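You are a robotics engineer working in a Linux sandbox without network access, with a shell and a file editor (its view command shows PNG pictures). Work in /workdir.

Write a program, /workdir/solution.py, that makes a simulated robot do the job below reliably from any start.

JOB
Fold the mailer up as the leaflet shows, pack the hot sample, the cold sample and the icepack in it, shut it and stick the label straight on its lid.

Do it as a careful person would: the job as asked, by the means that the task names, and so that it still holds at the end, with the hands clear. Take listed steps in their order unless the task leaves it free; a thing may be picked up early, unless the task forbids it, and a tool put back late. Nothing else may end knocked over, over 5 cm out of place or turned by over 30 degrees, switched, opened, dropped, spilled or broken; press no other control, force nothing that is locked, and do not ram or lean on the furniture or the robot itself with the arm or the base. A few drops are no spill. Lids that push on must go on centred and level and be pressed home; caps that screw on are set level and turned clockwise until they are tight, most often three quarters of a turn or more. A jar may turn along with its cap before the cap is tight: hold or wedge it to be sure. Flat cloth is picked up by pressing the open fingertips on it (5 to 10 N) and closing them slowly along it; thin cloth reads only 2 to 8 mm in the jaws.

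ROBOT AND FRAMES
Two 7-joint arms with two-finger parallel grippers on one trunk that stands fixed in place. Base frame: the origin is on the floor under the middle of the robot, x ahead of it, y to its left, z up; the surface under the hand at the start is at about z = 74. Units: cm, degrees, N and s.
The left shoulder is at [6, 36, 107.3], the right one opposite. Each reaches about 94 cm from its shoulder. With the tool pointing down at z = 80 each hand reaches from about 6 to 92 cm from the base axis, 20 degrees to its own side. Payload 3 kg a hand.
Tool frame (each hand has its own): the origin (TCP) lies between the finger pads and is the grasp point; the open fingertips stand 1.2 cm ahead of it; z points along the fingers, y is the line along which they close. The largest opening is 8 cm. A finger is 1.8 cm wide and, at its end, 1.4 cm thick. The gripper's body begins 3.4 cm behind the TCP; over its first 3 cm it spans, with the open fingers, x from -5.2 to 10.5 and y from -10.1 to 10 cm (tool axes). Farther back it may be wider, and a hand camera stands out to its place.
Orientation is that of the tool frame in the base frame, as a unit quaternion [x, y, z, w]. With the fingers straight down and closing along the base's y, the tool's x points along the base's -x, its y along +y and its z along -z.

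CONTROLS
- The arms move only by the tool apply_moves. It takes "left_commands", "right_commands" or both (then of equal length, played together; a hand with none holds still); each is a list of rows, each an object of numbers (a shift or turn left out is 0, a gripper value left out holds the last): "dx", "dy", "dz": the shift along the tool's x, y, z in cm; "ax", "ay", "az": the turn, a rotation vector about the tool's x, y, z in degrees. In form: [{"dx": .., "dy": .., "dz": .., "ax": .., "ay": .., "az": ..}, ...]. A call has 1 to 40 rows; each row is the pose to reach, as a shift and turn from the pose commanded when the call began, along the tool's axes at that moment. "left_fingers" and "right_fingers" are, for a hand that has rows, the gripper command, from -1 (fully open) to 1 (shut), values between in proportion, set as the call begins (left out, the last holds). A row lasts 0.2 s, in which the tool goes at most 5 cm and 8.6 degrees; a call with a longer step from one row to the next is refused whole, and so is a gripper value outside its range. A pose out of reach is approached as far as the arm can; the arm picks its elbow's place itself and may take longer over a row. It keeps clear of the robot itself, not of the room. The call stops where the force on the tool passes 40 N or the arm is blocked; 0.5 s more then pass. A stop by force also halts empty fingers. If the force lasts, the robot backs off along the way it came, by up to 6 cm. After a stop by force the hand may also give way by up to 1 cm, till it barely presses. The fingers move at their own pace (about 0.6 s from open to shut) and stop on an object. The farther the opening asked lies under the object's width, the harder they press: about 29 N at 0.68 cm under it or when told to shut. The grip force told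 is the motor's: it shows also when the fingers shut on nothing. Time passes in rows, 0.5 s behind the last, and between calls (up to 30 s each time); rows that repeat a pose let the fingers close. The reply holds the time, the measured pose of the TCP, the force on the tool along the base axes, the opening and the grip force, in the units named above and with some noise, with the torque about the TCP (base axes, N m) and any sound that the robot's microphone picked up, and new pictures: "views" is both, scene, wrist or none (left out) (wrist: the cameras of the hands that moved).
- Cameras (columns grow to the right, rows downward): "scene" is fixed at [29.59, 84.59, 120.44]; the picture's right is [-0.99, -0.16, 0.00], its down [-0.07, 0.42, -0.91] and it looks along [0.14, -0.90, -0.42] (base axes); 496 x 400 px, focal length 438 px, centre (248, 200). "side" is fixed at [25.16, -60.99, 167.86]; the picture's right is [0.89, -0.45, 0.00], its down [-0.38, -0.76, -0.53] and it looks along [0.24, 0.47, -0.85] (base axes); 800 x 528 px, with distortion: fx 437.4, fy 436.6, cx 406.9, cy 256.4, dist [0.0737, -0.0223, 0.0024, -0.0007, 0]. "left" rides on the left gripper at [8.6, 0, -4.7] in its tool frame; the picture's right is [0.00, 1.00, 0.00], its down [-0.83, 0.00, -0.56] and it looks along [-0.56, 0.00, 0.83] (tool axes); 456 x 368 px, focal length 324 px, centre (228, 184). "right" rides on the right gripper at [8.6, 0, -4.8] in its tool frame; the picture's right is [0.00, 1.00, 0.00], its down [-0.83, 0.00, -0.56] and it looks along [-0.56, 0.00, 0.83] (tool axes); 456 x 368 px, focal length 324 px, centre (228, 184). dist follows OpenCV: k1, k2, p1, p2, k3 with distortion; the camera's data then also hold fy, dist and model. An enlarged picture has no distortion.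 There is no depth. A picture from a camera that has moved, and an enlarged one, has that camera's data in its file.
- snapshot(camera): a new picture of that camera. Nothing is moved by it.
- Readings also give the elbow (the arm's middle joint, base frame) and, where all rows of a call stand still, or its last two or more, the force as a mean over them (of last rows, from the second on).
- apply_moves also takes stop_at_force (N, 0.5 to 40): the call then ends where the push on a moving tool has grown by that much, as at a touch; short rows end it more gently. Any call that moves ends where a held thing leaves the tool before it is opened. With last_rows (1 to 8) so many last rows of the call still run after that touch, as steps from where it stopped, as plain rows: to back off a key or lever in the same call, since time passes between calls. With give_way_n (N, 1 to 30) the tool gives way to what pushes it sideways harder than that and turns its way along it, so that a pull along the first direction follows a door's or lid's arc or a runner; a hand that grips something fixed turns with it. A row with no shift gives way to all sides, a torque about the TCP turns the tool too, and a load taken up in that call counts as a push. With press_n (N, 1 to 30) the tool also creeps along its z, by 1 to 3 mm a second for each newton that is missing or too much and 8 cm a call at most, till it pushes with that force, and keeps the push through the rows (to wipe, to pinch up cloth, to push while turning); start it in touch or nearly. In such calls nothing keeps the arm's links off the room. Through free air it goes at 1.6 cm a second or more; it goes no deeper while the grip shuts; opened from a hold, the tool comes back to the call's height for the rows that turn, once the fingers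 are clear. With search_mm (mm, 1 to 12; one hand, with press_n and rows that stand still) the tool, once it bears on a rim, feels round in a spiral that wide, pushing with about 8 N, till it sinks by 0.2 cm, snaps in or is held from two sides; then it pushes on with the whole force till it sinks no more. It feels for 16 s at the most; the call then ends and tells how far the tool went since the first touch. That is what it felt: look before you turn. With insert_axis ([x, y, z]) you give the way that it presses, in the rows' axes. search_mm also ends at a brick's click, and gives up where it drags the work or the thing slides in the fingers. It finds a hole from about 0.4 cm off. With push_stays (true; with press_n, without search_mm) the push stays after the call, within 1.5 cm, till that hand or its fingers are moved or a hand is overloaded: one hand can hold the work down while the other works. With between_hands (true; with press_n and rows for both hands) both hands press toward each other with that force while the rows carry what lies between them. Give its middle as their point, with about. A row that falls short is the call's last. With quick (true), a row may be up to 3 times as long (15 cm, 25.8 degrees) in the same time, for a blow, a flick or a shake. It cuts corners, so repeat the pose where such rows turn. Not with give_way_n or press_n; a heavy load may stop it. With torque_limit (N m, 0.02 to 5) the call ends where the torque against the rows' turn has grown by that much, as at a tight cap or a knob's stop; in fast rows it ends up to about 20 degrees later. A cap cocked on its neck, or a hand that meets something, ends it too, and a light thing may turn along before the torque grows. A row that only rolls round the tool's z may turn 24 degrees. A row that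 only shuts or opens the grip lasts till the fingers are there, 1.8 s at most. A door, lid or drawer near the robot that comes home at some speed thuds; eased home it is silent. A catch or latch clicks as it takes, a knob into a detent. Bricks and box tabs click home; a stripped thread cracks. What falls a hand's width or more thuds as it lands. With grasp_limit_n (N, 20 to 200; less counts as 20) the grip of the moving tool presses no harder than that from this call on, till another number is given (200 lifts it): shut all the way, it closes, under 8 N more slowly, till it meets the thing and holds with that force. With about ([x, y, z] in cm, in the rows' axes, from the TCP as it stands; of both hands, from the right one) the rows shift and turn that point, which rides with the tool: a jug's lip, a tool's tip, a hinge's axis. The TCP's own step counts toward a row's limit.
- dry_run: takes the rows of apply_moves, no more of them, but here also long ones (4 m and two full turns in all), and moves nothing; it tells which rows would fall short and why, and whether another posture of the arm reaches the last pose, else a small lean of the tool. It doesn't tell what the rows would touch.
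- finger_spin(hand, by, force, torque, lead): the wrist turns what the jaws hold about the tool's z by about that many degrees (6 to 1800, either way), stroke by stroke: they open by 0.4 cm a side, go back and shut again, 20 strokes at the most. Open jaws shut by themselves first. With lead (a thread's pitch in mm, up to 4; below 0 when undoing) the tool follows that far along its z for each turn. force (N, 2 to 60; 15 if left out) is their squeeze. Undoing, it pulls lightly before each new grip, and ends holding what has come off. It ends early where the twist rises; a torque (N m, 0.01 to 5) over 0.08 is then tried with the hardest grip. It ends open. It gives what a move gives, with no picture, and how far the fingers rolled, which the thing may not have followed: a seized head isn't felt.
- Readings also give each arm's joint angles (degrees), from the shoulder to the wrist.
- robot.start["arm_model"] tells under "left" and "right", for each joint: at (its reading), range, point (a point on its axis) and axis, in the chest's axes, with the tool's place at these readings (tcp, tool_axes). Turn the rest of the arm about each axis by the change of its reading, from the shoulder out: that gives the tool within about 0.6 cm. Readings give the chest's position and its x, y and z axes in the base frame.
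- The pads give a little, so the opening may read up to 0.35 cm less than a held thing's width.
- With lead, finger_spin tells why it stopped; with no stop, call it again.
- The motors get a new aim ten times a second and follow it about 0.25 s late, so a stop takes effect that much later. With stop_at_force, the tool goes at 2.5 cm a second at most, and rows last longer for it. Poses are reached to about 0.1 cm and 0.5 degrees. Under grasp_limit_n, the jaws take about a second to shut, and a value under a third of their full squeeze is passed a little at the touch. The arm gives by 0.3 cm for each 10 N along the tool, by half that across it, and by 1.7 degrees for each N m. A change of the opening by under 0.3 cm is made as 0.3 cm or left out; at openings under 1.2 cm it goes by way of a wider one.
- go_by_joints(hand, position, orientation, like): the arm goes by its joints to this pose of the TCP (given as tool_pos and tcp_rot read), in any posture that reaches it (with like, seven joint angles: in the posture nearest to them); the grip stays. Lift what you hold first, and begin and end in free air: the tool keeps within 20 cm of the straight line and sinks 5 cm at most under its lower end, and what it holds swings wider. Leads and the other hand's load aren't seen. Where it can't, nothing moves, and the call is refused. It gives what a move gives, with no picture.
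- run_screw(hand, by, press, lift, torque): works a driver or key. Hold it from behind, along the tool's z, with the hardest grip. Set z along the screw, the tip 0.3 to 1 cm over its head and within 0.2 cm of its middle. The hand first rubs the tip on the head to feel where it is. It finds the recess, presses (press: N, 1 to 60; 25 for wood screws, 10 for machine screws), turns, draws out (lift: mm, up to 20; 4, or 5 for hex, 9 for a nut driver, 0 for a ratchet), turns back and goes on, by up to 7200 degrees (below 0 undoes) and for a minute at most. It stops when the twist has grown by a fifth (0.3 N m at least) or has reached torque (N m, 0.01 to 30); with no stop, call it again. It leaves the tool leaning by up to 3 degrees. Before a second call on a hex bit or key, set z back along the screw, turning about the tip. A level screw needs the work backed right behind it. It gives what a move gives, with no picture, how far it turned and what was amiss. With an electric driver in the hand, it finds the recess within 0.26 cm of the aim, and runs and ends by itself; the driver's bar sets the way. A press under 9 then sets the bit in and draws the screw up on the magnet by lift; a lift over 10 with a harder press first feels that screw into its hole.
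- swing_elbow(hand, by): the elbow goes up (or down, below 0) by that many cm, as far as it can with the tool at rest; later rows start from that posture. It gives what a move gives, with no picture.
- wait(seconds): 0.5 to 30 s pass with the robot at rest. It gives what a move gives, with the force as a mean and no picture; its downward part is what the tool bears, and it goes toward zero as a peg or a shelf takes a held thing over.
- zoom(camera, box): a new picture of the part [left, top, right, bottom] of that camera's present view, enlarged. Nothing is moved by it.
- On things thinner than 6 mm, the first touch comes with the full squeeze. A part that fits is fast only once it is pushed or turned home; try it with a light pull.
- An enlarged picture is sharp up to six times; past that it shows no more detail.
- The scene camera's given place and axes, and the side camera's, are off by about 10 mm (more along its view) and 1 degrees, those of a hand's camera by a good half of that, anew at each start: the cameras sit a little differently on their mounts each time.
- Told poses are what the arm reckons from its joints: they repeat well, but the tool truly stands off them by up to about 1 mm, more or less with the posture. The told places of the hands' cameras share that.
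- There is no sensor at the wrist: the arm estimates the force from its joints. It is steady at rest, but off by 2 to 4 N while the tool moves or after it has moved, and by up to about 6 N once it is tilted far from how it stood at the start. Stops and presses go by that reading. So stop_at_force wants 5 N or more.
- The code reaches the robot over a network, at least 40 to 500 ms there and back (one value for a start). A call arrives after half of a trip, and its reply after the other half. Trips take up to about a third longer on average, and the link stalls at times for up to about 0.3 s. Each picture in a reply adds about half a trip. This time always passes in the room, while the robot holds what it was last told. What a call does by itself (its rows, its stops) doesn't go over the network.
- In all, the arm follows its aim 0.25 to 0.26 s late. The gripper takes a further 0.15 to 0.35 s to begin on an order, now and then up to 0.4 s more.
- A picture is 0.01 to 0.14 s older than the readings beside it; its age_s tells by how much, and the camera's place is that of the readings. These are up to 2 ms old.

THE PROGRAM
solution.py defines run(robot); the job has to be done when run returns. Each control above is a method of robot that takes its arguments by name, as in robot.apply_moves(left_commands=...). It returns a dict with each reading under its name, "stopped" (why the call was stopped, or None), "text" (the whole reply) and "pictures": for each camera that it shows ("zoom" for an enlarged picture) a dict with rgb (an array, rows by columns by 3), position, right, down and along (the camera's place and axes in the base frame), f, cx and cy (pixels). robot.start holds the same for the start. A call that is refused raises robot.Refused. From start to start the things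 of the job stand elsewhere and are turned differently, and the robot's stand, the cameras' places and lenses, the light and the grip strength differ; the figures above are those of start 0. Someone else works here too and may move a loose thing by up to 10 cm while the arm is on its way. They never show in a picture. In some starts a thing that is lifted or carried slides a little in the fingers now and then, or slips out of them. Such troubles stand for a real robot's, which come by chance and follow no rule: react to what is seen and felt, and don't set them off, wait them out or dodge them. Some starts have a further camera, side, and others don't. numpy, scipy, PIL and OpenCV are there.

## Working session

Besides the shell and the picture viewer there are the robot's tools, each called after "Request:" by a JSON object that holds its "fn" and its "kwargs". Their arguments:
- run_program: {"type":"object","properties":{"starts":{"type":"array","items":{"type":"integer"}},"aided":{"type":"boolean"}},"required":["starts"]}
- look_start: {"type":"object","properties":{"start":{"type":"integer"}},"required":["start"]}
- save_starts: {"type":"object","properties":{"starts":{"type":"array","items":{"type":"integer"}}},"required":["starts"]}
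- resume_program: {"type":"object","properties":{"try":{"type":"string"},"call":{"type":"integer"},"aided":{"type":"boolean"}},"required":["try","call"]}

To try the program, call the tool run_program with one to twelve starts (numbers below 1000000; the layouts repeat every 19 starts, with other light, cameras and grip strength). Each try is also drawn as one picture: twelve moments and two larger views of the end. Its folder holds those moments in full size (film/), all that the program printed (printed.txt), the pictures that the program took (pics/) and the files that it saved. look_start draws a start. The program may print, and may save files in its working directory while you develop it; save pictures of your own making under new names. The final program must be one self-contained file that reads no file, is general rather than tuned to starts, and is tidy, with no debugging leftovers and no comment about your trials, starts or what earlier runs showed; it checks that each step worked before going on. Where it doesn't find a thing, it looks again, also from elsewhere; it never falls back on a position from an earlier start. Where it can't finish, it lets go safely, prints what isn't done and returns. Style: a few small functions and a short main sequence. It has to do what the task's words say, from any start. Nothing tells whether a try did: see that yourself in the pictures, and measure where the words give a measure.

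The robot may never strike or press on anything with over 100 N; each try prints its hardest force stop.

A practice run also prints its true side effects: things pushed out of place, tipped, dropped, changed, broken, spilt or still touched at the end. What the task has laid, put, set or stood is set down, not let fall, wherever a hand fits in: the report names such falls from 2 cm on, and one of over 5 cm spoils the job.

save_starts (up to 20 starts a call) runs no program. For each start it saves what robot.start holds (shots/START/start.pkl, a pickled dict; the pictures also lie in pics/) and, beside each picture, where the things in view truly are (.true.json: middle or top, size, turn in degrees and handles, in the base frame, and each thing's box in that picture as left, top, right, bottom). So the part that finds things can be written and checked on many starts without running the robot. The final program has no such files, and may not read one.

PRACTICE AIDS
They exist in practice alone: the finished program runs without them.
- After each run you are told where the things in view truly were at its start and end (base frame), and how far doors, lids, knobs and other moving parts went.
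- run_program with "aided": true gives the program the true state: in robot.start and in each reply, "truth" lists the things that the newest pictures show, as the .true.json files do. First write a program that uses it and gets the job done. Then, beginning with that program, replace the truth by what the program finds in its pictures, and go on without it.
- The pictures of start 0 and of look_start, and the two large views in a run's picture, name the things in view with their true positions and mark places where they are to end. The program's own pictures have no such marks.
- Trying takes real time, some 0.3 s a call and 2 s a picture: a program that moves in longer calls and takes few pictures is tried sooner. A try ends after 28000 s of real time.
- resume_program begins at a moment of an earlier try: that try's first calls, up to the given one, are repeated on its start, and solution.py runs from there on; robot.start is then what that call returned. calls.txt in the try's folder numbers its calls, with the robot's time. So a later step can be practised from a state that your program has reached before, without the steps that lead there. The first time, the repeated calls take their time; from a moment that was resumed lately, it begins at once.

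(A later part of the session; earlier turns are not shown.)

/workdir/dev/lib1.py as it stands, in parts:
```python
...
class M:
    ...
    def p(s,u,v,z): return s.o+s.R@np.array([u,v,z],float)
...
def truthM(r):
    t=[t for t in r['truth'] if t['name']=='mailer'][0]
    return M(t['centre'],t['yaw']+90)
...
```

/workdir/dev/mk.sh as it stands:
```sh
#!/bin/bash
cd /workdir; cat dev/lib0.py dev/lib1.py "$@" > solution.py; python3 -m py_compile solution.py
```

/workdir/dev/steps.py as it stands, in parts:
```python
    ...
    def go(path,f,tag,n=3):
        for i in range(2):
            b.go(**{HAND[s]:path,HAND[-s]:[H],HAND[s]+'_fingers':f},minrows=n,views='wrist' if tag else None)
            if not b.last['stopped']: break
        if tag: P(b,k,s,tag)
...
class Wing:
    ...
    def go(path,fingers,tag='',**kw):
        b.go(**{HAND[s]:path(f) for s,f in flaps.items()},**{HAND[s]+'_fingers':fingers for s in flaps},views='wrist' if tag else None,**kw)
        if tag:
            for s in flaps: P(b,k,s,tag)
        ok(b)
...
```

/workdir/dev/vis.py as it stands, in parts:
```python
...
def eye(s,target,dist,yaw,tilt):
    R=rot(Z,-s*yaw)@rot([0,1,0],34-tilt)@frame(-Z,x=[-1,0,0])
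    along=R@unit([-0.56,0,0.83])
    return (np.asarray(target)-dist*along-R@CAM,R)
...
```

```bash
cd /workdir; cat > dev/e74.py <<'E'
def main(b):
    D={'pics':[],'truth':{}}
    def keep():
        D['pics'].append(b.last['pictures'])
        for t in b.last['truth']: D['truth'][t['name']]=t
    b.go(left=[eye(1,(50,20,74),54,0,10)],right=[eye(-1,(50,-20,74),54,0,10)],views='wrist',quick=True,step=7,turn=12); keep()
    T=D['truth']; c=truthM({'truth':T.values()}).p(6,0,0)
    b.go(left=[eye(1,c+[0,5,0],44,85,32)],right=[eye(-1,c-[0,5,0],44,85,32)],views='wrist',quick=True,step=7,turn=12); keep()
    b.go(left=[eye(1,T['cold sample']['centre'],32,0,5)],right=[eye(-1,T['label']['centre'],24,0,5)],views='wrist',quick=True,step=7,turn=12); keep()
    pickle.dump(D,open('survey.pkl','wb'))
    print(b.last['time_s'])
E
dev/mk.sh dev/vis.py dev/e74.py
```

```text
(no output)
```

Request:
{"fn": "run_program", "kwargs": {"starts": [0,1,2,3,4,5,7,9,11,12], "aided": true}}

```text
start 0: the program ran to its end; ended at 8 s after 3 calls; force stops 0; side effects: none; picture: runs/094_start0/film.png
truly, at the start (base frame, cm): mailer middle [39.8, -4.2, 74.1], turned -117.0 degrees; hot sample middle [46.4, 27.9, 75.2], turned 55.0 degrees; mailer inside top [40.1, -4.4, 74.3], turned -117.0 degrees; cold sample middle [40.1, 31.9, 75.2], turned 58.0 degrees; icepack middle [33.7, 35.8, 75.2], turned 61.0 degrees; label middle [46.7, -46.4, 81.5], turned -66.0 degrees; mailer lid middle [55.7, -12.5, 74.1], turned to -0.0 degrees (shut 90.0, open 0.0); mailer back wall middle [47.8, -8.4, 74.1], turned to -0.0 degrees (shut 90.0, open 0.0); mailer tuck flap middle [63.2, -16.4, 74.1], turned to -0.0 degrees (shut 90.0, open 0.0); mailer left lid wing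 middle [61.1, -2.3, 74.1], turned to 0.0 degrees (shut 90.0, open 0.0); mailer right lid wing middle [50.4, -22.7, 74.1], turned to 0.0 degrees (shut 90.0, open 0.0); mailer left back ear middle [53.5, 2.9, 74.1], turned to 0.0 degrees (shut 90.0, open 0.0); mailer right back ear middle [41.8, -19.5, 74.1], turned to 0.0 degrees (shut 90.0, open 0.0); sample tray middle [40.1, 31.9, 74.4], turned 58.0 degrees; mailer left inner wall middle [49.2, 13.9, 74.1], turned to 0.0 degrees (shut 90.0, open 0.0); mailer left wall top middle [47.6, 10.9, 74.1], turned to 0.0 degrees (shut 90.0, open 0.0)
truly, at the end (base frame, cm): mailer middle [39.8, -4.2, 74.1], turned -117.0 degrees; hot sample middle [46.4, 27.9, 75.2], turned 55.0 degrees; mailer inside top [40.1, -4.4, 74.3], turned -117.0 degrees; cold sample middle [40.1, 31.9, 75.2], turned 58.0 degrees; icepack middle [33.7, 35.8, 75.2], turned 61.0 degrees; label middle [46.7, -46.4, 81.5], turned -66.0 degrees; label feeder middle [49.8, -45.0, 77.7], turned -66.0 degrees; sample tray middle [40.1, 31.9, 74.4], turned 58.0 degrees; mailer left inner wall middle [49.2, 13.9, 74.1], turned to 0.0 degrees (shut 90.0, open 0.0); mailer left front ear middle [37.7, 11.1, 74.1], turned to -0.0 degrees (shut 90.0, open 0.0); mailer left wall top middle [47.6, 10.9, 74.1], turned to 0.0 degrees (shut 90.0, open 0.0); mailer right lid wing middle [50.4, -22.7, 74.1], turned to 0.0 degrees (shut 90.0, open 0.0); mailer left outer wall middle [46.0, 7.8, 74.1], turned to -0.0 degrees (shut 90.0, open 0.0); mailer right back ear middle [41.8, -19.5, 74.1], turned to 0.0 degrees (shut 90.0, open 0.0); yellow t-shirt middle [74.8, -67.6, 77.6], its own corners (two of the hem, then the upper outer ends) [[71.2, -62.0, 74.6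], [72.7, -65.9, 74.6], [69.8, -75.4, 74.9], [84.1, -63.8, 74.5]], the middle of its top edge [79.3, -75.5, 75.3], 25% lying open; mailer right inner wall middle [30.3, -22.3, 74.1], turned to 0.0 degrees (shut 90.0, open 0.0)
truly, parts that move: mailer lid turns from 90 (shut) to 0 (open) degrees: -0 at the start, -0 to -0 on the way, -0 at the end; mailer back wall turns from 90 (shut) to 0 (open) degrees: -0 at the start, -0 to -0 on the way, -0 at the end; mailer tuck flap turns from 90 (shut) to 0 (open) degrees: -0 at the start, -0 to -0 on the way, -0 at the end; mailer left lid wing turns from 90 (shut) to 0 (open) degrees: 0 at the start, 0 to 0 on the way, 0 at the end; mailer right lid wing turns from 90 (shut) to 0 (open) degrees: 0 at the start, 0 to 0 on the way, 0 at the end; mailer left back ear turns from 90 (shut) to 0 (open) degrees: 0 at the start, 0 to 0 on the way, 0 at the end; mailer right back ear turns from 90 (shut) to 0 (open) degrees: 0 at the start, 0 to 0 on the way, 0 at the end; mailer left inner wall turns from 90 (shut) to 0 (open) degrees: 0 at the start, 0 to 0 on the way, 0 at the end
7.5

start 1: the program ran to its end; ended at 6 s after 3 calls; force stops 0; side effects: none; picture: runs/094_start1/film.png
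truly, at the start (base frame, cm): mailer middle [55.2, 0.8, 74.1], turned -144.0 degrees; hot sample middle [47.3, 24.8, 75.2], turned -53.0 degrees; mailer inside top [55.5, 0.5, 74.3], turned -144.0 degrees; cold sample middle [53.1, 29.5, 75.2], turned -50.0 degrees; icepack middle [58.8, 34.3, 75.2], turned -47.0 degrees; label middle [56.6, -38.3, 81.5], turned -110.0 degrees; mailer tuck flap middle [70.7, -20.7, 74.1], turned to -0.0 degrees (shut 90.0, open 0.0); mailer lid middle [65.7, -13.7, 74.1], turned to -0.0 degrees (shut 90.0, open 0.0); mailer right lid wing middle [56.4, -20.5, 74.1], turned to 0.0 degrees (shut 90.0, open 0.0); label feeder middle [59.8, -39.4, 77.7], turned -110.0 degrees; mailer back wall middle [60.5, -6.5, 74.1], turned to -0.0 degrees (shut 90.0, open 0.0); mailer left lid wing middle [75.1, -7.1, 74.1], turned to 0.0 degrees (shut 90.0, open 0.0); mailer right back ear middle [50.2, -13.8, 74.1], turned to 0.0 degrees (shut 90.0, open 0.0); sample tray middle [53.1, 29.5, 74.4], turned -50.0 degrees; mailer left back ear middle [70.7, 1.0, 74.1], turned to 0.0 degrees (shut 90.0, open 0.0); mailer left front ear middle [60.2, 15.4, 74.1], turned to -0.0 degrees (shut 90.0, open 0.0)
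truly, at the end (base frame, cm): mailer middle [55.2, 0.8, 74.1], turned -144.0 degrees; hot sample middle [47.3, 24.8, 75.2], turned -53.0 degrees; mailer inside top [55.5, 0.5, 74.3], turned -144.0 degrees; cold sample middle [53.1, 29.5, 75.2], turned -50.0 degrees; icepack middle [58.8, 34.3, 75.2], turned -47.0 degrees; label middle [56.6, -38.3, 81.5], turned -110.0 degrees; label feeder middle [59.8, -39.4, 77.7], turned -110.0 degrees; sample tray middle [53.1, 29.5, 74.4], turned -50.0 degrees; mailer left front ear middle [60.2, 15.4, 74.1], turned to -0.0 degrees (shut 90.0, open 0.0); mailer right lid wing middle [56.4, -20.5, 74.1], turned to 0.0 degrees (shut 90.0, open 0.0); mailer tuck flap middle [70.7, -20.7, 74.1], turned to -0.0 degrees (shut 90.0, open 0.0); mailer front wall middle [49.9, 8.1, 74.1], turned to 0.0 degrees (shut 90.0, open 0.0); mailer left wall top middle [69.0, 10.7, 74.1], turned to 0.0 degrees (shut 90.0, open 0.0); mailer left inner wall middle [71.8, 12.8, 74.1], turned to 0.0 degrees (shut 90.0, open 0.0); mailer left outer wall middle [66.2, 8.7, 74.1], turned to -0.0 degrees (shut 90.0, open 0.0); mailer lid middle [65.7, -13.7, 74.1], turned to -0.0 degrees (shut 90.0, open 0.0)
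truly, parts that move: mailer tuck flap turns from 90 (shut) to 0 (open) degrees: -0 at the start, -0 to -0 on the way, -0 at the end; mailer lid turns from 90 (shut) to 0 (open) degrees: -0 at the start, -0 to -0 on the way, -0 at the end; mailer right lid wing turns from 90 (shut) to 0 (open) degrees: 0 at the start, 0 to 0 on the way, 0 at the end; mailer back wall turns from 90 (shut) to 0 (open) degrees: -0 at the start, -0 to -0 on the way, -0 at the end; mailer left lid wing turns from 90 (shut) to 0 (open) degrees: 0 at the start, 0 to 0 on the way, 0 at the end; mailer right back ear turns from 90 (shut) to 0 (open) degrees: 0 at the start, 0 to 0 on the way, 0 at the end; mailer left back ear turns from 90 (shut) to 0 (open) degrees: 0 at the start, 0 to 0 on the way, 0 at the end; mailer left front ear turns from 90 (shut) to 0 (open) degrees: -0 at the start, -0 to -0 on the way, -0 at the end
6.0

start 2: the program ran to its end; ended at 6 s after 3 calls; force stops 0; side effects: none; picture: runs/094_start2/film.png
truly, at the start (base frame, cm): mailer middle [41.0, -11.1, 74.1], turned -100.0 degrees; hot sample middle [47.9, 28.8, 75.2], turned 68.0 degrees; mailer inside top [41.4, -11.2, 74.3], turned -100.0 degrees; cold sample middle [40.8, 31.2, 75.2], turned 71.0 degrees; icepack middle [33.7, 33.6, 75.2], turned 74.0 degrees; label middle [47.0, -46.6, 81.5], turned -74.0 degrees; sample tray middle [40.8, 31.2, 74.4], turned 71.0 degrees; mailer left inner wall middle [44.7, 8.9, 74.1], turned to 0.0 degrees (shut 90.0, open 0.0); mailer back wall middle [49.9, -12.8, 74.1], turned to -0.0 degrees (shut 90.0, open 0.0); mailer left wall top middle [44.1, 5.6, 74.1], turned to 0.0 degrees (shut 90.0, open 0.0); mailer lid middle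 [58.7, -14.4, 74.1], turned to -0.0 degrees (shut 90.0, open 0.0); mailer right lid wing middle [56.6, -25.8, 74.1], turned to 0.0 degrees (shut 90.0, open 0.0); mailer right back ear middle [47.5, -25.2, 74.1], turned to 0.0 degrees (shut 90.0, open 0.0); mailer left outer wall middle [43.5, 2.1, 74.1], turned to -0.0 degrees (shut 90.0, open 0.0); mailer tuck flap middle [67.0, -16.0, 74.1], turned to -0.0 degrees (shut 90.0, open 0.0); mailer left lid wing middle [60.8, -3.1, 74.1], turned to 0.0 degrees (shut 90.0, open 0.0)
truly, at the end (base frame, cm): mailer middle [41.0, -11.1, 74.1], turned -100.0 degrees; hot sample middle [47.9, 28.8, 75.2], turned 68.0 degrees; mailer inside top [41.4, -11.2, 74.3], turned -100.0 degrees; cold sample middle [40.8, 31.2, 75.2], turned 71.0 degrees; icepack middle [33.7, 33.6, 75.2], turned 74.0 degrees; label middle [47.0, -46.6, 81.5], turned -74.0 degrees; label feeder middle [50.2, -45.7, 77.7], turned -74.0 degrees; sample tray middle [40.8, 31.2, 74.4], turned 71.0 degrees; mailer right inner wall middle [37.3, -31.2, 74.1], turned to 0.0 degrees (shut 90.0, open 0.0); mailer right back ear middle [47.5, -25.2, 74.1], turned to 0.0 degrees (shut 90.0, open 0.0); mailer right lid wing middle [56.6, -25.8, 74.1], turned to 0.0 degrees (shut 90.0, open 0.0); mailer right wall top middle [37.9, -27.8, 74.1], turned to 0.0 degrees (shut 90.0, open 0.0); mailer left inner wall middle [44.7, 8.9, 74.1], turned to 0.0 degrees (shut 90.0, open 0.0); mailer right outer wall middle [38.5, -24.4, 74.1], turned to -0.0 degrees (shut 90.0, open 0.0); mailer left wall top middle [44.1, 5.6, 74.1], turned to 0.0 degrees (shut 90.0, open 0.0); yellow t-shirt middle [74.8, -67.5, 77.6], its own corners (two of the hem, then the upper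 outer ends) [[71.3, -61.9, 74.6], [72.7, -65.9, 74.6], [69.9, -75.4, 74.9], [84.1, -63.8, 74.5]], the middle of its top edge [79.4, -75.5, 75.3], 25% lying open
truly, parts that move: mailer left inner wall turns from 90 (shut) to 0 (open) degrees: 0 at the start, 0 to 0 on the way, 0 at the end; mailer back wall turns from 90 (shut) to 0 (open) degrees: -0 at the start, -0 to -0 on the way, -0 at the end; mailer left wall top turns from 90 (shut) to 0 (open) degrees: 0 at the start, 0 to 0 on the way, 0 at the end; mailer lid turns from 90 (shut) to 0 (open) degrees: -0 at the start, -0 to -0 on the way, -0 at the end; mailer right lid wing turns from 90 (shut) to 0 (open) degrees: 0 at the start, 0 to 0 on the way, 0 at the end; mailer right back ear turns from 90 (shut) to 0 (open) degrees: 0 at the start, 0 to 0 on the way, 0 at the end; mailer left outer wall turns from 90 (shut) to 0 (open) degrees: -0 at the start, -0 to -0 on the way, -0 at the end; mailer tuck flap turns from 90 (shut) to 0 (open) degrees: -0 at the start, -0 to -0 on the way, -0 at the end
5.9

start 3: the program ran to its end; ended at 9 s after 3 calls; force stops 0; side effects: none; picture: runs/094_start3/film.png
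truly, at the start (base frame, cm): mailer middle [50.0, 1.9, 74.1], turned -124.0 degrees; hot sample middle [54.6, 34.8, 75.2], turned 76.0 degrees; mailer inside top [50.3, 1.7, 74.3], turned -124.0 degrees; cold sample middle [47.2, 36.1, 75.2], turned 79.0 degrees; icepack middle [39.9, 37.5, 75.2], turned 82.0 degrees; label middle [58.4, -32.2, 81.5], turned -110.0 degrees; mailer right outer wall middle [42.5, -9.3, 74.1], turned to -0.0 degrees (shut 90.0, open 0.0); mailer right back ear middle [50.4, -13.5, 74.1], turned to 0.0 degrees (shut 90.0, open 0.0); mailer right wall top middle [40.6, -12.2, 74.1], turned to 0.0 degrees (shut 90.0, open 0.0); sample tray middle [47.2, 36.1, 74.4], turned 79.0 degrees; mailer back wall middle [57.5, -3.1, 74.1], turned to -0.0 degrees (shut 90.0, open 0.0); mailer right inner wall middle [38.7, -15.1, 74.1], turned to 0.0 degrees (shut 90.0, open 0.0); mailer right front ear middle [35.6, -3.6, 74.1], turned to -0.0 degrees (shut 90.0, open 0.0); mailer right lid wing middle [58.6, -17.6, 74.1], turned to 0.0 degrees (shut 90.0, open 0.0); mailer front wall middle [42.5, 6.9, 74.1], turned to 0.0 degrees (shut 90.0, open 0.0); mailer lid middle [64.9, -8.0, 74.1], turned to -0.0 degrees (shut 90.0, open 0.0)
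truly, at the end (base frame, cm): mailer middle [50.0, 1.9, 74.1], turned -124.0 degrees; hot sample middle [54.6, 34.8, 75.2], turned 76.0 degrees; mailer inside top [50.3, 1.7, 74.3], turned -124.0 degrees; cold sample middle [47.2, 36.1, 75.2], turned 79.0 degrees; icepack middle [39.9, 37.5, 75.2], turned 82.0 degrees; label middle [58.4, -32.2, 81.5], turned -110.0 degrees; label feeder middle [61.5, -33.3, 77.7], turned -110.0 degrees; sample tray middle [47.2, 36.1, 74.4], turned 79.0 degrees; mailer right lid wing middle [58.6, -17.6, 74.1], turned to 0.0 degrees (shut 90.0, open 0.0); mailer left front ear middle [49.5, 17.4, 74.1], turned to -0.0 degrees (shut 90.0, open 0.0); mailer right back ear middle [50.4, -13.5, 74.1], turned to 0.0 degrees (shut 90.0, open 0.0); mailer tuck flap middle [72.0, -12.7, 74.1], turned to -0.0 degrees (shut 90.0, open 0.0); mailer left inner wall middle [61.3, 18.9, 74.1], turned to 0.0 degrees (shut 90.0, open 0.0); mailer left wall top middle [59.4, 16.1, 74.1], turned to 0.0 degrees (shut 90.0, open 0.0); mailer lid middle [64.9, -8.0, 74.1], turned to -0.0 degrees (shut 90.0, open 0.0); mailer left outer wall middle [57.4, 13.2, 74.1], turned to -0.0 degrees (shut 90.0, open 0.0)
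truly, parts that move: mailer right outer wall turns from 90 (shut) to 0 (open) degrees: -0 at the start, -0 to -0 on the way, -0 at the end; mailer right back ear turns from 90 (shut) to 0 (open) degrees: 0 at the start, 0 to 0 on the way, 0 at the end; mailer right wall top turns from 90 (shut) to 0 (open) degrees: 0 at the start, 0 to 0 on the way, 0 at the end; mailer back wall turns from 90 (shut) to 0 (open) degrees: -0 at the start, -0 to -0 on the way, -0 at the end; mailer right inner wall turns from 90 (shut) to 0 (open) degrees: 0 at the start, 0 to 0 on the way, 0 at the end; mailer right front ear turns from 90 (shut) to 0 (open) degrees: -0 at the start, -0 to -0 on the way, -0 at the end; mailer right lid wing turns from 90 (shut) to 0 (open) degrees: 0 at the start, 0 to 0 on the way, 0 at the end; mailer front wall turns from 90 (shut) to 0 (open) degrees: 0 at the start, 0 to 0 on the way, 0 at the end
8.7

start 4: the program ran to its end; ended at 8 s after 3 calls; force stops 0; side effects: none; picture: runs/094_start4/film.png
truly, at the start (base frame, cm): mailer middle [41.0, 8.3, 74.1], turned -61.0 degrees; hot sample middle [43.3, 41.9, 75.2], turned -109.0 degrees; mailer inside top [41.4, 8.5, 74.3], turned -61.0 degrees; cold sample middle [50.5, 39.8, 75.2], turned -106.0 degrees; icepack middle [57.7, 37.7, 75.2], turned -103.0 degrees; label middle [46.3, -32.1, 81.5], turned -100.0 degrees; mailer right wall top middle [49.2, -6.6, 74.1], turned to 0.0 degrees (shut 90.0, open 0.0); mailer right outer wall middle [47.5, -3.5, 74.1], turned to -0.0 degrees (shut 90.0, open 0.0); mailer right inner wall middle [50.8, -9.6, 74.1], turned to 0.0 degrees (shut 90.0, open 0.0); mailer right front ear middle [39.3, -7.0, 74.1],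 turned to -0.0 degrees (shut 90.0, open 0.0); mailer right back ear middle [54.9, 1.5, 74.1], turned to 0.0 degrees (shut 90.0, open 0.0); mailer front wall middle [33.1, 4.0, 74.1], turned to 0.0 degrees (shut 90.0, open 0.0); mailer back wall middle [49.0, 12.7, 74.1], turned to -0.0 degrees (shut 90.0, open 0.0); mailer right lid wing middle [62.4, 6.8, 74.1], turned to 0.0 degrees (shut 90.0, open 0.0); sample tray middle [50.5, 39.8, 74.4], turned -106.0 degrees; label feeder middle [49.5, -32.6, 77.7], turned -100.0 degrees
truly, at the end (base frame, cm): mailer middle [41.0, 8.3, 74.1], turned -61.0 degrees; hot sample middle [43.3, 41.9, 75.2], turned -109.0 degrees; mailer inside top [41.4, 8.5, 74.3], turned -61.0 degrees; cold sample middle [50.5, 39.8, 75.2], turned -106.0 degrees; icepack middle [57.7, 37.7, 75.2], turned -103.0 degrees; label middle [46.3, -32.1, 81.5], turned -100.0 degrees; label feeder middle [49.5, -32.6, 77.7], turned -100.0 degrees; sample tray middle [50.5, 39.8, 74.4], turned -106.0 degrees; mailer left lid wing middle [51.3, 27.1, 74.1], turned to 0.0 degrees (shut 90.0, open 0.0); mailer left back ear middle [42.8, 23.7, 74.1], turned to 0.0 degrees (shut 90.0, open 0.0); mailer right inner wall middle [50.8, -9.6, 74.1], turned to 0.0 degrees (shut 90.0, open 0.0); mailer tuck flap middle [64.3, 21.0, 74.1], turned to -0.0 degrees (shut 90.0, open 0.0); mailer lid middle [56.8, 16.9, 74.1], turned to -0.0 degrees (shut 90.0, open 0.0); mailer right wall top middle [49.2, -6.6, 74.1], turned to 0.0 degrees (shut 90.0, open 0.0); mailer left inner wall middle [31.2, 26.2, 74.1], turned to 0.0 degrees (shut 90.0, open 0.0); mailer right front ear middle [39.3, -7.0, 74.1], turned to -0.0 degrees (shut 90.0, open 0.0)
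truly, parts that move: mailer right wall top turns from 90 (shut) to 0 (open) degrees: 0 at the start, 0 to 0 on the way, 0 at the end; mailer right outer wall turns from 90 (shut) to 0 (open) degrees: -0 at the start, -0 to -0 on the way, -0 at the end; mailer right inner wall turns from 90 (shut) to 0 (open) degrees: 0 at the start, 0 to 0 on the way, 0 at the end; mailer right front ear turns from 90 (shut) to 0 (open) degrees: -0 at the start, -0 to -0 on the way, -0 at the end; mailer right back ear turns from 90 (shut) to 0 (open) degrees: 0 at the start, 0 to 0 on the way, 0 at the end; mailer front wall turns from 90 (shut) to 0 (open) degrees: 0 at the start, 0 to 0 on the way, 0 at the end; mailer back wall turns from 90 (shut) to 0 (open) degrees: -0 at the start, -0 to -0 on the way, -0 at the end; mailer right lid wing turns from 90 (shut) to 0 (open) degrees: 0 at the start, 0 to 0 on the way, 0 at the end
7.7

start 5: the program ran to its end; ended at 6 s after 3 calls; force stops 0; side effects: none; picture: runs/094_start5/film.png
truly, at the start (base frame, cm): mailer middle [48.7, -4.1, 74.1], turned -107.0 degrees; hot sample middle [54.5, 27.4, 75.2], turned 17.0 degrees; mailer inside top [49.1, -4.2, 74.3], turned -107.0 degrees; cold sample middle [52.0, 34.5, 75.2], turned 20.0 degrees; icepack middle [49.4, 41.6, 75.2], turned 23.0 degrees; label middle [58.7, -43.6, 81.5], turned -121.0 degrees; sample tray middle [52.0, 34.5, 74.4], turned 20.0 degrees; mailer back wall middle [57.4, -6.8, 74.1], turned to -0.0 degrees (shut 90.0, open 0.0); mailer lid middle [65.9, -9.4, 74.1], turned to -0.0 degrees (shut 90.0, open 0.0); mailer left inner wall middle [54.8, 15.4, 74.1], turned to 0.0 degrees (shut 90.0, open 0.0); mailer right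 back ear middle [53.5, -18.8, 74.1], turned to 0.0 degrees (shut 90.0, open 0.0); mailer right lid wing middle [62.5, -20.4, 74.1], turned to 0.0 degrees (shut 90.0, open 0.0); mailer left wall top middle [53.7, 12.1, 74.1], turned to 0.0 degrees (shut 90.0, open 0.0); mailer right outer wall middle [44.7, -17.0, 74.1], turned to -0.0 degrees (shut 90.0, open 0.0); mailer tuck flap middle [74.0, -11.9, 74.1], turned to -0.0 degrees (shut 90.0, open 0.0); mailer left back ear middle [61.0, 5.3, 74.1], turned to 0.0 degrees (shut 90.0, open 0.0)
truly, at the end (base frame, cm): mailer middle [48.7, -4.1, 74.1], turned -107.0 degrees; hot sample middle [54.5, 27.4, 75.2], turned 17.0 degrees; mailer inside top [49.1, -4.2, 74.3], turned -107.0 degrees; cold sample middle [52.0, 34.5, 75.2], turned 20.0 degrees; icepack middle [49.4, 41.6, 75.2], turned 23.0 degrees; label middle [58.7, -43.6, 81.5], turned -121.0 degrees; label feeder middle [61.6, -45.3, 77.7], turned -121.0 degrees; sample tray middle [52.0, 34.5, 74.4], turned 20.0 degrees; mailer left inner wall middle [54.8, 15.4, 74.1], turned to 0.0 degrees (shut 90.0, open 0.0); mailer right lid wing middle [62.5, -20.4, 74.1], turned to 0.0 degrees (shut 90.0, open 0.0); mailer left wall top middle [53.7, 12.1, 74.1], turned to 0.0 degrees (shut 90.0, open 0.0); mailer right back ear middle [53.5, -18.8, 74.1], turned to 0.0 degrees (shut 90.0, open 0.0); mailer left outer wall middle [52.7, 8.8, 74.1], turned to -0.0 degrees (shut 90.0, open 0.0); mailer left front ear middle [43.9, 10.6, 74.1], turned to -0.0 degrees (shut 90.0, open 0.0); mailer right inner wall middle [42.7, -23.6, 74.1], turned to 0.0 degrees (shut 90.0, open 0.0); mailer right wall top middle [43.7, -20.3, 74.1], turned to 0.0 degrees (shut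 90.0, open 0.0)
truly, parts that move: mailer back wall turns from 90 (shut) to 0 (open) degrees: -0 at the start, -0 to -0 on the way, -0 at the end; mailer lid turns from 90 (shut) to 0 (open) degrees: -0 at the start, -0 to -0 on the way, -0 at the end; mailer left inner wall turns from 90 (shut) to 0 (open) degrees: 0 at the start, 0 to 0 on the way, 0 at the end; mailer right back ear turns from 90 (shut) to 0 (open) degrees: 0 at the start, 0 to 0 on the way, 0 at the end; mailer right lid wing turns from 90 (shut) to 0 (open) degrees: 0 at the start, 0 to 0 on the way, 0 at the end; mailer left wall top turns from 90 (shut) to 0 (open) degrees: 0 at the start, 0 to 0 on the way, 0 at the end; mailer right outer wall turns from 90 (shut) to 0 (open) degrees: -0 at the start, -0 to -0 on the way, -0 at the end; mailer tuck flap turns from 90 (shut) to 0 (open) degrees: -0 at the start, -0 to -0 on the way, -0 at the end
6.2

start 7: the program ran to its end; ended at 8 s after 3 calls; force stops 0; side effects: none; picture: runs/094_start7/film.png
truly, at the start (base frame, cm): mailer middle [51.4, -0.5, 74.1], turned -23.0 degrees; hot sample middle [43.2, 47.8, 75.2], turned -141.0 degrees; mailer inside top [51.6, -0.2, 74.3], turned -23.0 degrees; cold sample middle [48.2, 42.2, 75.2], turned -138.0 degrees; icepack middle [53.2, 36.6, 75.2], turned -135.0 degrees; label middle [57.3, -32.7, 81.5], turned -103.0 degrees; sample tray middle [48.2, 42.2, 74.4], turned -138.0 degrees; mailer left lid wing middle [47.8, 20.5, 74.1], turned to 0.0 degrees (shut 90.0, open 0.0); mailer tuck flap middle [61.7, 23.9, 74.1], turned to -0.0 degrees (shut 90.0, open 0.0); mailer right outer wall middle [63.9, -5.7, 74.1], turned to -0.0 degrees (shut 90.0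, open 0.0); mailer front wall middle [48.0, -8.8, 74.1], turned to 0.0 degrees (shut 90.0, open 0.0); mailer right front ear middle [59.6, -13.6, 74.1], turned to -0.0 degrees (shut 90.0, open 0.0); mailer right wall top middle [67.1, -7.1, 74.1], turned to 0.0 degrees (shut 90.0, open 0.0); mailer back wall middle [55.0, 7.8, 74.1], turned to -0.0 degrees (shut 90.0, open 0.0); mailer right back ear middle [66.5, 2.8, 74.1], turned to 0.0 degrees (shut 90.0, open 0.0); mailer right inner wall middle [70.3, -8.4, 74.1], turned to 0.0 degrees (shut 90.0, open 0.0)
truly, at the end (base frame, cm): mailer middle [51.4, -0.5, 74.1], turned -23.0 degrees; hot sample middle [43.2, 47.8, 75.2], turned -141.0 degrees; mailer inside top [51.6, -0.2, 74.3], turned -23.0 degrees; cold sample middle [48.2, 42.2, 75.2], turned -138.0 degrees; icepack middle [53.2, 36.6, 75.2], turned -135.0 degrees; label middle [57.3, -32.7, 81.5], turned -103.0 degrees; label feeder middle [60.5, -33.4, 77.7], turned -103.0 degrees; sample tray middle [48.2, 42.2, 74.4], turned -138.0 degrees; mailer right front ear middle [59.6, -13.6, 74.1], turned to -0.0 degrees (shut 90.0, open 0.0); mailer tuck flap middle [61.7, 23.9, 74.1], turned to -0.0 degrees (shut 90.0, open 0.0); mailer left lid wing middle [47.8, 20.5, 74.1], turned to 0.0 degrees (shut 90.0, open 0.0); mailer right inner wall middle [70.3, -8.4, 74.1], turned to 0.0 degrees (shut 90.0, open 0.0); mailer right wall top middle [67.1, -7.1, 74.1], turned to 0.0 degrees (shut 90.0, open 0.0); mailer front wall middle [48.0, -8.8, 74.1], turned to 0.0 degrees (shut 90.0, open 0.0); mailer right outer wall middle [63.9, -5.7, 74.1], turned to -0.0 degrees (shut 90.0, open 0.0); mailer lid middle [58.4, 16.0, 74.1], turned to -0.0 degrees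 (shut 90.0, open 0.0)
truly, parts that move: mailer left lid wing turns from 90 (shut) to 0 (open) degrees: 0 at the start, 0 to 0 on the way, 0 at the end; mailer tuck flap turns from 90 (shut) to 0 (open) degrees: -0 at the start, -0 to -0 on the way, -0 at the end; mailer right outer wall turns from 90 (shut) to 0 (open) degrees: -0 at the start, -0 to -0 on the way, -0 at the end; mailer front wall turns from 90 (shut) to 0 (open) degrees: 0 at the start, 0 to 0 on the way, 0 at the end; mailer right front ear turns from 90 (shut) to 0 (open) degrees: -0 at the start, -0 to -0 on the way, -0 at the end; mailer right wall top turns from 90 (shut) to 0 (open) degrees: 0 at the start, 0 to 0 on the way, 0 at the end; mailer back wall turns from 90 (shut) to 0 (open) degrees: -0 at the start, -0 to -0 on the way, -0 at the end; mailer right back ear turns from 90 (shut) to 0 (open) degrees: 0 at the start, 0 to 0 on the way, 0 at the end
7.5

start 9: the program ran to its end; ended at 6 s after 3 calls; force stops 0; side effects: none; picture: runs/094_start9/film.png
truly, at the start (base frame, cm): mailer middle [40.4, 1.6, 74.1], turned -109.0 degrees; hot sample middle [52.0, 47.3, 75.2], turned -161.0 degrees; mailer inside top [40.7, 1.4, 74.3], turned -109.0 degrees; cold sample middle [54.8, 40.3, 75.2], turned -158.0 degrees; icepack middle [57.5, 33.3, 75.2], turned -155.0 degrees; label middle [48.4, -36.0, 81.5], turned -92.0 degrees; sample tray middle [54.8, 40.3, 74.4], turned -158.0 degrees; sample box leaflet middle [80.8, -0.2, 87.3], turned -89.0 degrees; mailer left inner wall middle [47.2, 20.8, 74.1], turned to 0.0 degrees (shut 90.0, open 0.0); mailer tuck flap middle [65.3, -7.3, 74.1], turned to -0.0 degrees (shut 90.0, open 0.0); mailer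 left wall top middle [46.0, 17.6, 74.1], turned to 0.0 degrees (shut 90.0, open 0.0); mailer lid middle [57.3, -4.4, 74.1], turned to -0.0 degrees (shut 90.0, open 0.0); mailer right lid wing middle [53.5, -15.3, 74.1], turned to 0.0 degrees (shut 90.0, open 0.0); mailer left outer wall middle [44.9, 14.3, 74.1], turned to -0.0 degrees (shut 90.0, open 0.0); mailer left front ear middle [36.2, 16.4, 74.1], turned to -0.0 degrees (shut 90.0, open 0.0); mailer left lid wing middle [61.2, 6.4, 74.1], turned to 0.0 degrees (shut 90.0, open 0.0)
truly, at the end (base frame, cm): mailer middle [40.4, 1.6, 74.1], turned -109.0 degrees; hot sample middle [52.0, 47.3, 75.2], turned -161.0 degrees; mailer inside top [40.7, 1.4, 74.3], turned -109.0 degrees; cold sample middle [54.8, 40.3, 75.2], turned -158.0 degrees; icepack middle [57.5, 33.3, 75.2], turned -155.0 degrees; label middle [48.4, -36.0, 81.5], turned -92.0 degrees; label feeder middle [51.7, -36.1, 77.7], turned -92.0 degrees; sample tray middle [54.8, 40.3, 74.4], turned -158.0 degrees; mailer right lid wing middle [53.5, -15.3, 74.1], turned to 0.0 degrees (shut 90.0, open 0.0); mailer left inner wall middle [47.2, 20.8, 74.1], turned to 0.0 degrees (shut 90.0, open 0.0); mailer right back ear middle [44.6, -13.3, 74.1], turned to 0.0 degrees (shut 90.0, open 0.0); mailer right inner wall middle [33.6, -17.7, 74.1], turned to 0.0 degrees (shut 90.0, open 0.0); mailer left wall top middle [46.0, 17.6, 74.1], turned to 0.0 degrees (shut 90.0, open 0.0); mailer right wall top middle [34.7, -14.5, 74.1], turned to 0.0 degrees (shut 90.0, open 0.0); yellow t-shirt middle [74.8, -57.6, 77.6], its own corners (two of the hem, then the upper outer ends) [[71.2, -52.0, 74.6], [72.7, -55.9, 74.6], [69.8, -65.4, 74.9], [84.1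, -53.8, 74.5]], the middle of its top edge [79.3, -65.5, 75.3], 25% lying open; mailer right outer wall middle [35.9, -11.2, 74.1], turned to -0.0 degrees (shut 90.0, open 0.0)
truly, parts that move: mailer left inner wall turns from 90 (shut) to 0 (open) degrees: 0 at the start, 0 to 0 on the way, 0 at the end; mailer tuck flap turns from 90 (shut) to 0 (open) degrees: -0 at the start, -0 to -0 on the way, -0 at the end; mailer left wall top turns from 90 (shut) to 0 (open) degrees: 0 at the start, 0 to 0 on the way, 0 at the end; mailer lid turns from 90 (shut) to 0 (open) degrees: -0 at the start, -0 to -0 on the way, -0 at the end; mailer right lid wing turns from 90 (shut) to 0 (open) degrees: 0 at the start, 0 to 0 on the way, 0 at the end; mailer left outer wall turns from 90 (shut) to 0 (open) degrees: -0 at the start, -0 to -0 on the way, -0 at the end; mailer left front ear turns from 90 (shut) to 0 (open) degrees: -0 at the start, -0 to -0 on the way, -0 at the end; mailer left lid wing turns from 90 (shut) to 0 (open) degrees: 0 at the start, 0 to 0 on the way, 0 at the end
6.2

start 11: the program ran to its end; ended at 7 s after 3 calls; force stops 0; side effects: none; picture: runs/094_start11/film.png
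truly, at the start (base frame, cm): mailer middle [52.8, -8.0, 74.1], turned -93.0 degrees; hot sample middle [55.3, 41.4, 75.2], turned -106.0 degrees; mailer inside top [53.2, -8.0, 74.3], turned -93.0 degrees; cold sample middle [62.6, 39.7, 75.2], turned -103.0 degrees; icepack middle [69.9, 38.0, 75.2], turned -100.0 degrees; label middle [60.4, -36.9, 81.5], turned -110.0 degrees; mailer left inner wall middle [53.7, 12.4, 74.1], turned to 0.0 degrees (shut 90.0, open 0.0); mailer left wall top middle [53.6, 8.9, 74.1], turned to 0.0 degrees (shut 90.0, open 0.0); mailer back wall middle [61.9, -8.4, 74.1], turned to -0.0 degrees (shut 90.0, open 0.0); mailer left front ear middle [44.5, 5.0, 74.1], turned to -0.0 degrees (shut 90.0, open 0.0); mailer right back ear middle [61.2, -21.0, 74.1], turned to 0.0 degrees (shut 90.0, open 0.0); mailer left outer wall middle [53.4, 5.5, 74.1], turned to -0.0 degrees (shut 90.0, open 0.0); mailer lid middle [70.7, -8.8, 74.1], turned to -0.0 degrees (shut 90.0, open 0.0); mailer right lid wing middle [70.3, -20.4, 74.1], turned to 0.0 degrees (shut 90.0, open 0.0); mailer right outer wall middle [52.2, -21.5, 74.1], turned to -0.0 degrees (shut 90.0, open 0.0); sample tray middle [62.6, 39.7, 74.4], turned -103.0 degrees
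truly, at the end (base frame, cm): mailer middle [52.8, -8.0, 74.1], turned -93.0 degrees; hot sample middle [55.3, 41.4, 75.2], turned -106.0 degrees; mailer inside top [53.2, -8.0, 74.3], turned -93.0 degrees; cold sample middle [62.6, 39.7, 75.2], turned -103.0 degrees; icepack middle [69.9, 38.0, 75.2], turned -100.0 degrees; label middle [60.4, -36.9, 81.5], turned -110.0 degrees; label feeder middle [63.6, -38.0, 77.7], turned -110.0 degrees; sample tray middle [62.6, 39.7, 74.4], turned -103.0 degrees; mailer right inner wall middle [51.9, -28.4, 74.1], turned to 0.0 degrees (shut 90.0, open 0.0); mailer right back ear middle [61.2, -21.0, 74.1], turned to 0.0 degrees (shut 90.0, open 0.0); mailer right wall top middle [52.0, -25.0, 74.1], turned to 0.0 degrees (shut 90.0, open 0.0); mailer right lid wing middle [70.3, -20.4, 74.1], turned to 0.0 degrees (shut 90.0, open 0.0); mailer right outer wall middle [52.2, -21.5, 74.1], turned to -0.0 degrees (shut 90.0, open 0.0); mailer right front ear middle [43.3, -20.2, 74.1], turned to -0.0 degrees (shut 90.0, open 0.0); mailer back wall middle [61.9, -8.4, 74.1], turned to -0.0 degrees (shut 90.0, open 0.0); mailer lid middle [70.7, -8.8, 74.1], turned to -0.0 degrees (shut 90.0, open 0.0)
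truly, parts that move: mailer left inner wall turns from 90 (shut) to 0 (open) degrees: 0 at the start, 0 to 0 on the way, 0 at the end; mailer left wall top turns from 90 (shut) to 0 (open) degrees: 0 at the start, 0 to 0 on the way, 0 at the end; mailer back wall turns from 90 (shut) to 0 (open) degrees: -0 at the start, -0 to -0 on the way, -0 at the end; mailer left front ear turns from 90 (shut) to 0 (open) degrees: -0 at the start, -0 to -0 on the way, -0 at the end; mailer right back ear turns from 90 (shut) to 0 (open) degrees: 0 at the start, 0 to 0 on the way, 0 at the end; mailer left outer wall turns from 90 (shut) to 0 (open) degrees: -0 at the start, -0 to -0 on the way, -0 at the end; mailer lid turns from 90 (shut) to 0 (open) degrees: -0 at the start, -0 to -0 on the way, -0 at the end; mailer right lid wing turns from 90 (shut) to 0 (open) degrees: 0 at the start, 0 to 0 on the way, 0 at the end
6.6

start 12: the program ran to its end; ended at 7 s after 3 calls; force stops 0; side effects: none; picture: runs/094_start12/film.png
truly, at the start (base frame, cm): mailer middle [52.4, -16.1, 74.1], turned -83.0 degrees; hot sample middle [49.0, 26.9, 75.2], turned -117.0 degrees; mailer inside top [52.8, -16.0, 74.3], turned -83.0 degrees; cold sample middle [55.9, 23.8, 75.2], turned -114.0 degrees; icepack middle [62.7, 20.6, 75.2], turned -111.0 degrees; label middle [58.8, -52.1, 81.5], turned -65.0 degrees; sample tray middle [55.9, 23.8, 74.4], turned -114.0 degrees; mailer right wall top middle [54.4, -33.0, 74.1], turned to 0.0 degrees (shut 90.0, open 0.0); mailer right outer wall middle [54.0, -29.5, 74.1], turned to -0.0 degrees (shut 90.0, open 0.0); mailer right inner wall middle [54.8, -36.4, 74.1], turned to 0.0 degrees (shut 90.0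, open 0.0); mailer right front ear middle [45.0, -29.6, 74.1], turned to -0.0 degrees (shut 90.0, open 0.0); mailer right back ear middle [62.7, -27.6, 74.1], turned to 0.0 degrees (shut 90.0, open 0.0); mailer left inner wall middle [50.1, 4.2, 74.1], turned to 0.0 degrees (shut 90.0, open 0.0); label feeder middle [61.8, -50.7, 77.7], turned -65.0 degrees; mailer left back ear middle [59.9, -2.5, 74.1], turned to 0.0 degrees (shut 90.0, open 0.0); mailer left wall top middle [50.5, 0.8, 74.1], turned to 0.0 degrees (shut 90.0, open 0.0)
truly, at the end (base frame, cm): mailer middle [52.4, -16.1, 74.1], turned -83.0 degrees; hot sample middle [49.0, 26.9, 75.2], turned -117.0 degrees; mailer inside top [52.8, -16.0, 74.3], turned -83.0 degrees; cold sample middle [55.9, 23.8, 75.2], turned -114.0 degrees; icepack middle [62.7, 20.6, 75.2], turned -111.0 degrees; label middle [58.8, -52.1, 81.5], turned -65.0 degrees; label feeder middle [61.8, -50.7, 77.7], turned -65.0 degrees; sample tray middle [55.9, 23.8, 74.4], turned -114.0 degrees; mailer right inner wall middle [54.8, -36.4, 74.1], turned to 0.0 degrees (shut 90.0, open 0.0); mailer right wall top middle [54.4, -33.0, 74.1], turned to 0.0 degrees (shut 90.0, open 0.0); mailer left inner wall middle [50.1, 4.2, 74.1], turned to 0.0 degrees (shut 90.0, open 0.0); mailer right outer wall middle [54.0, -29.5, 74.1], turned to -0.0 degrees (shut 90.0, open 0.0); mailer right back ear middle [62.7, -27.6, 74.1], turned to 0.0 degrees (shut 90.0, open 0.0); mailer left wall top middle [50.5, 0.8, 74.1], turned to 0.0 degrees (shut 90.0, open 0.0); mailer left back ear middle [59.9, -2.5, 74.1], turned to 0.0 degrees (shut 90.0, open 0.0); yellow t-shirt middle [84.8, -72.5, 77.6], its own corners (two of the hem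, then the upper outer ends) [[81.3, -66.9, 74.6], [82.7, -70.9, 74.6], [79.9, -80.4, 74.9], [94.1, -68.8, 74.5]], the middle of its top edge [89.4, -80.5, 75.3], 25% lying open
truly, parts that move: mailer right wall top turns from 90 (shut) to 0 (open) degrees: 0 at the start, 0 to 0 on the way, 0 at the end; mailer right outer wall turns from 90 (shut) to 0 (open) degrees: -0 at the start, -0 to -0 on the way, -0 at the end; mailer right inner wall turns from 90 (shut) to 0 (open) degrees: 0 at the start, 0 to 0 on the way, 0 at the end; mailer right front ear turns from 90 (shut) to 0 (open) degrees: -0 at the start, -0 to -0 on the way, -0 at the end; mailer right back ear turns from 90 (shut) to 0 (open) degrees: 0 at the start, 0 to 0 on the way, 0 at the end; mailer left inner wall turns from 90 (shut) to 0 (open) degrees: 0 at the start, 0 to 0 on the way, 0 at the end; mailer left back ear turns from 90 (shut) to 0 (open) degrees: 0 at the start, 0 to 0 on the way, 0 at the end; mailer left wall top turns from 90 (shut) to 0 (open) degrees: 0 at the start, 0 to 0 on the way, 0 at the end
6.5
```

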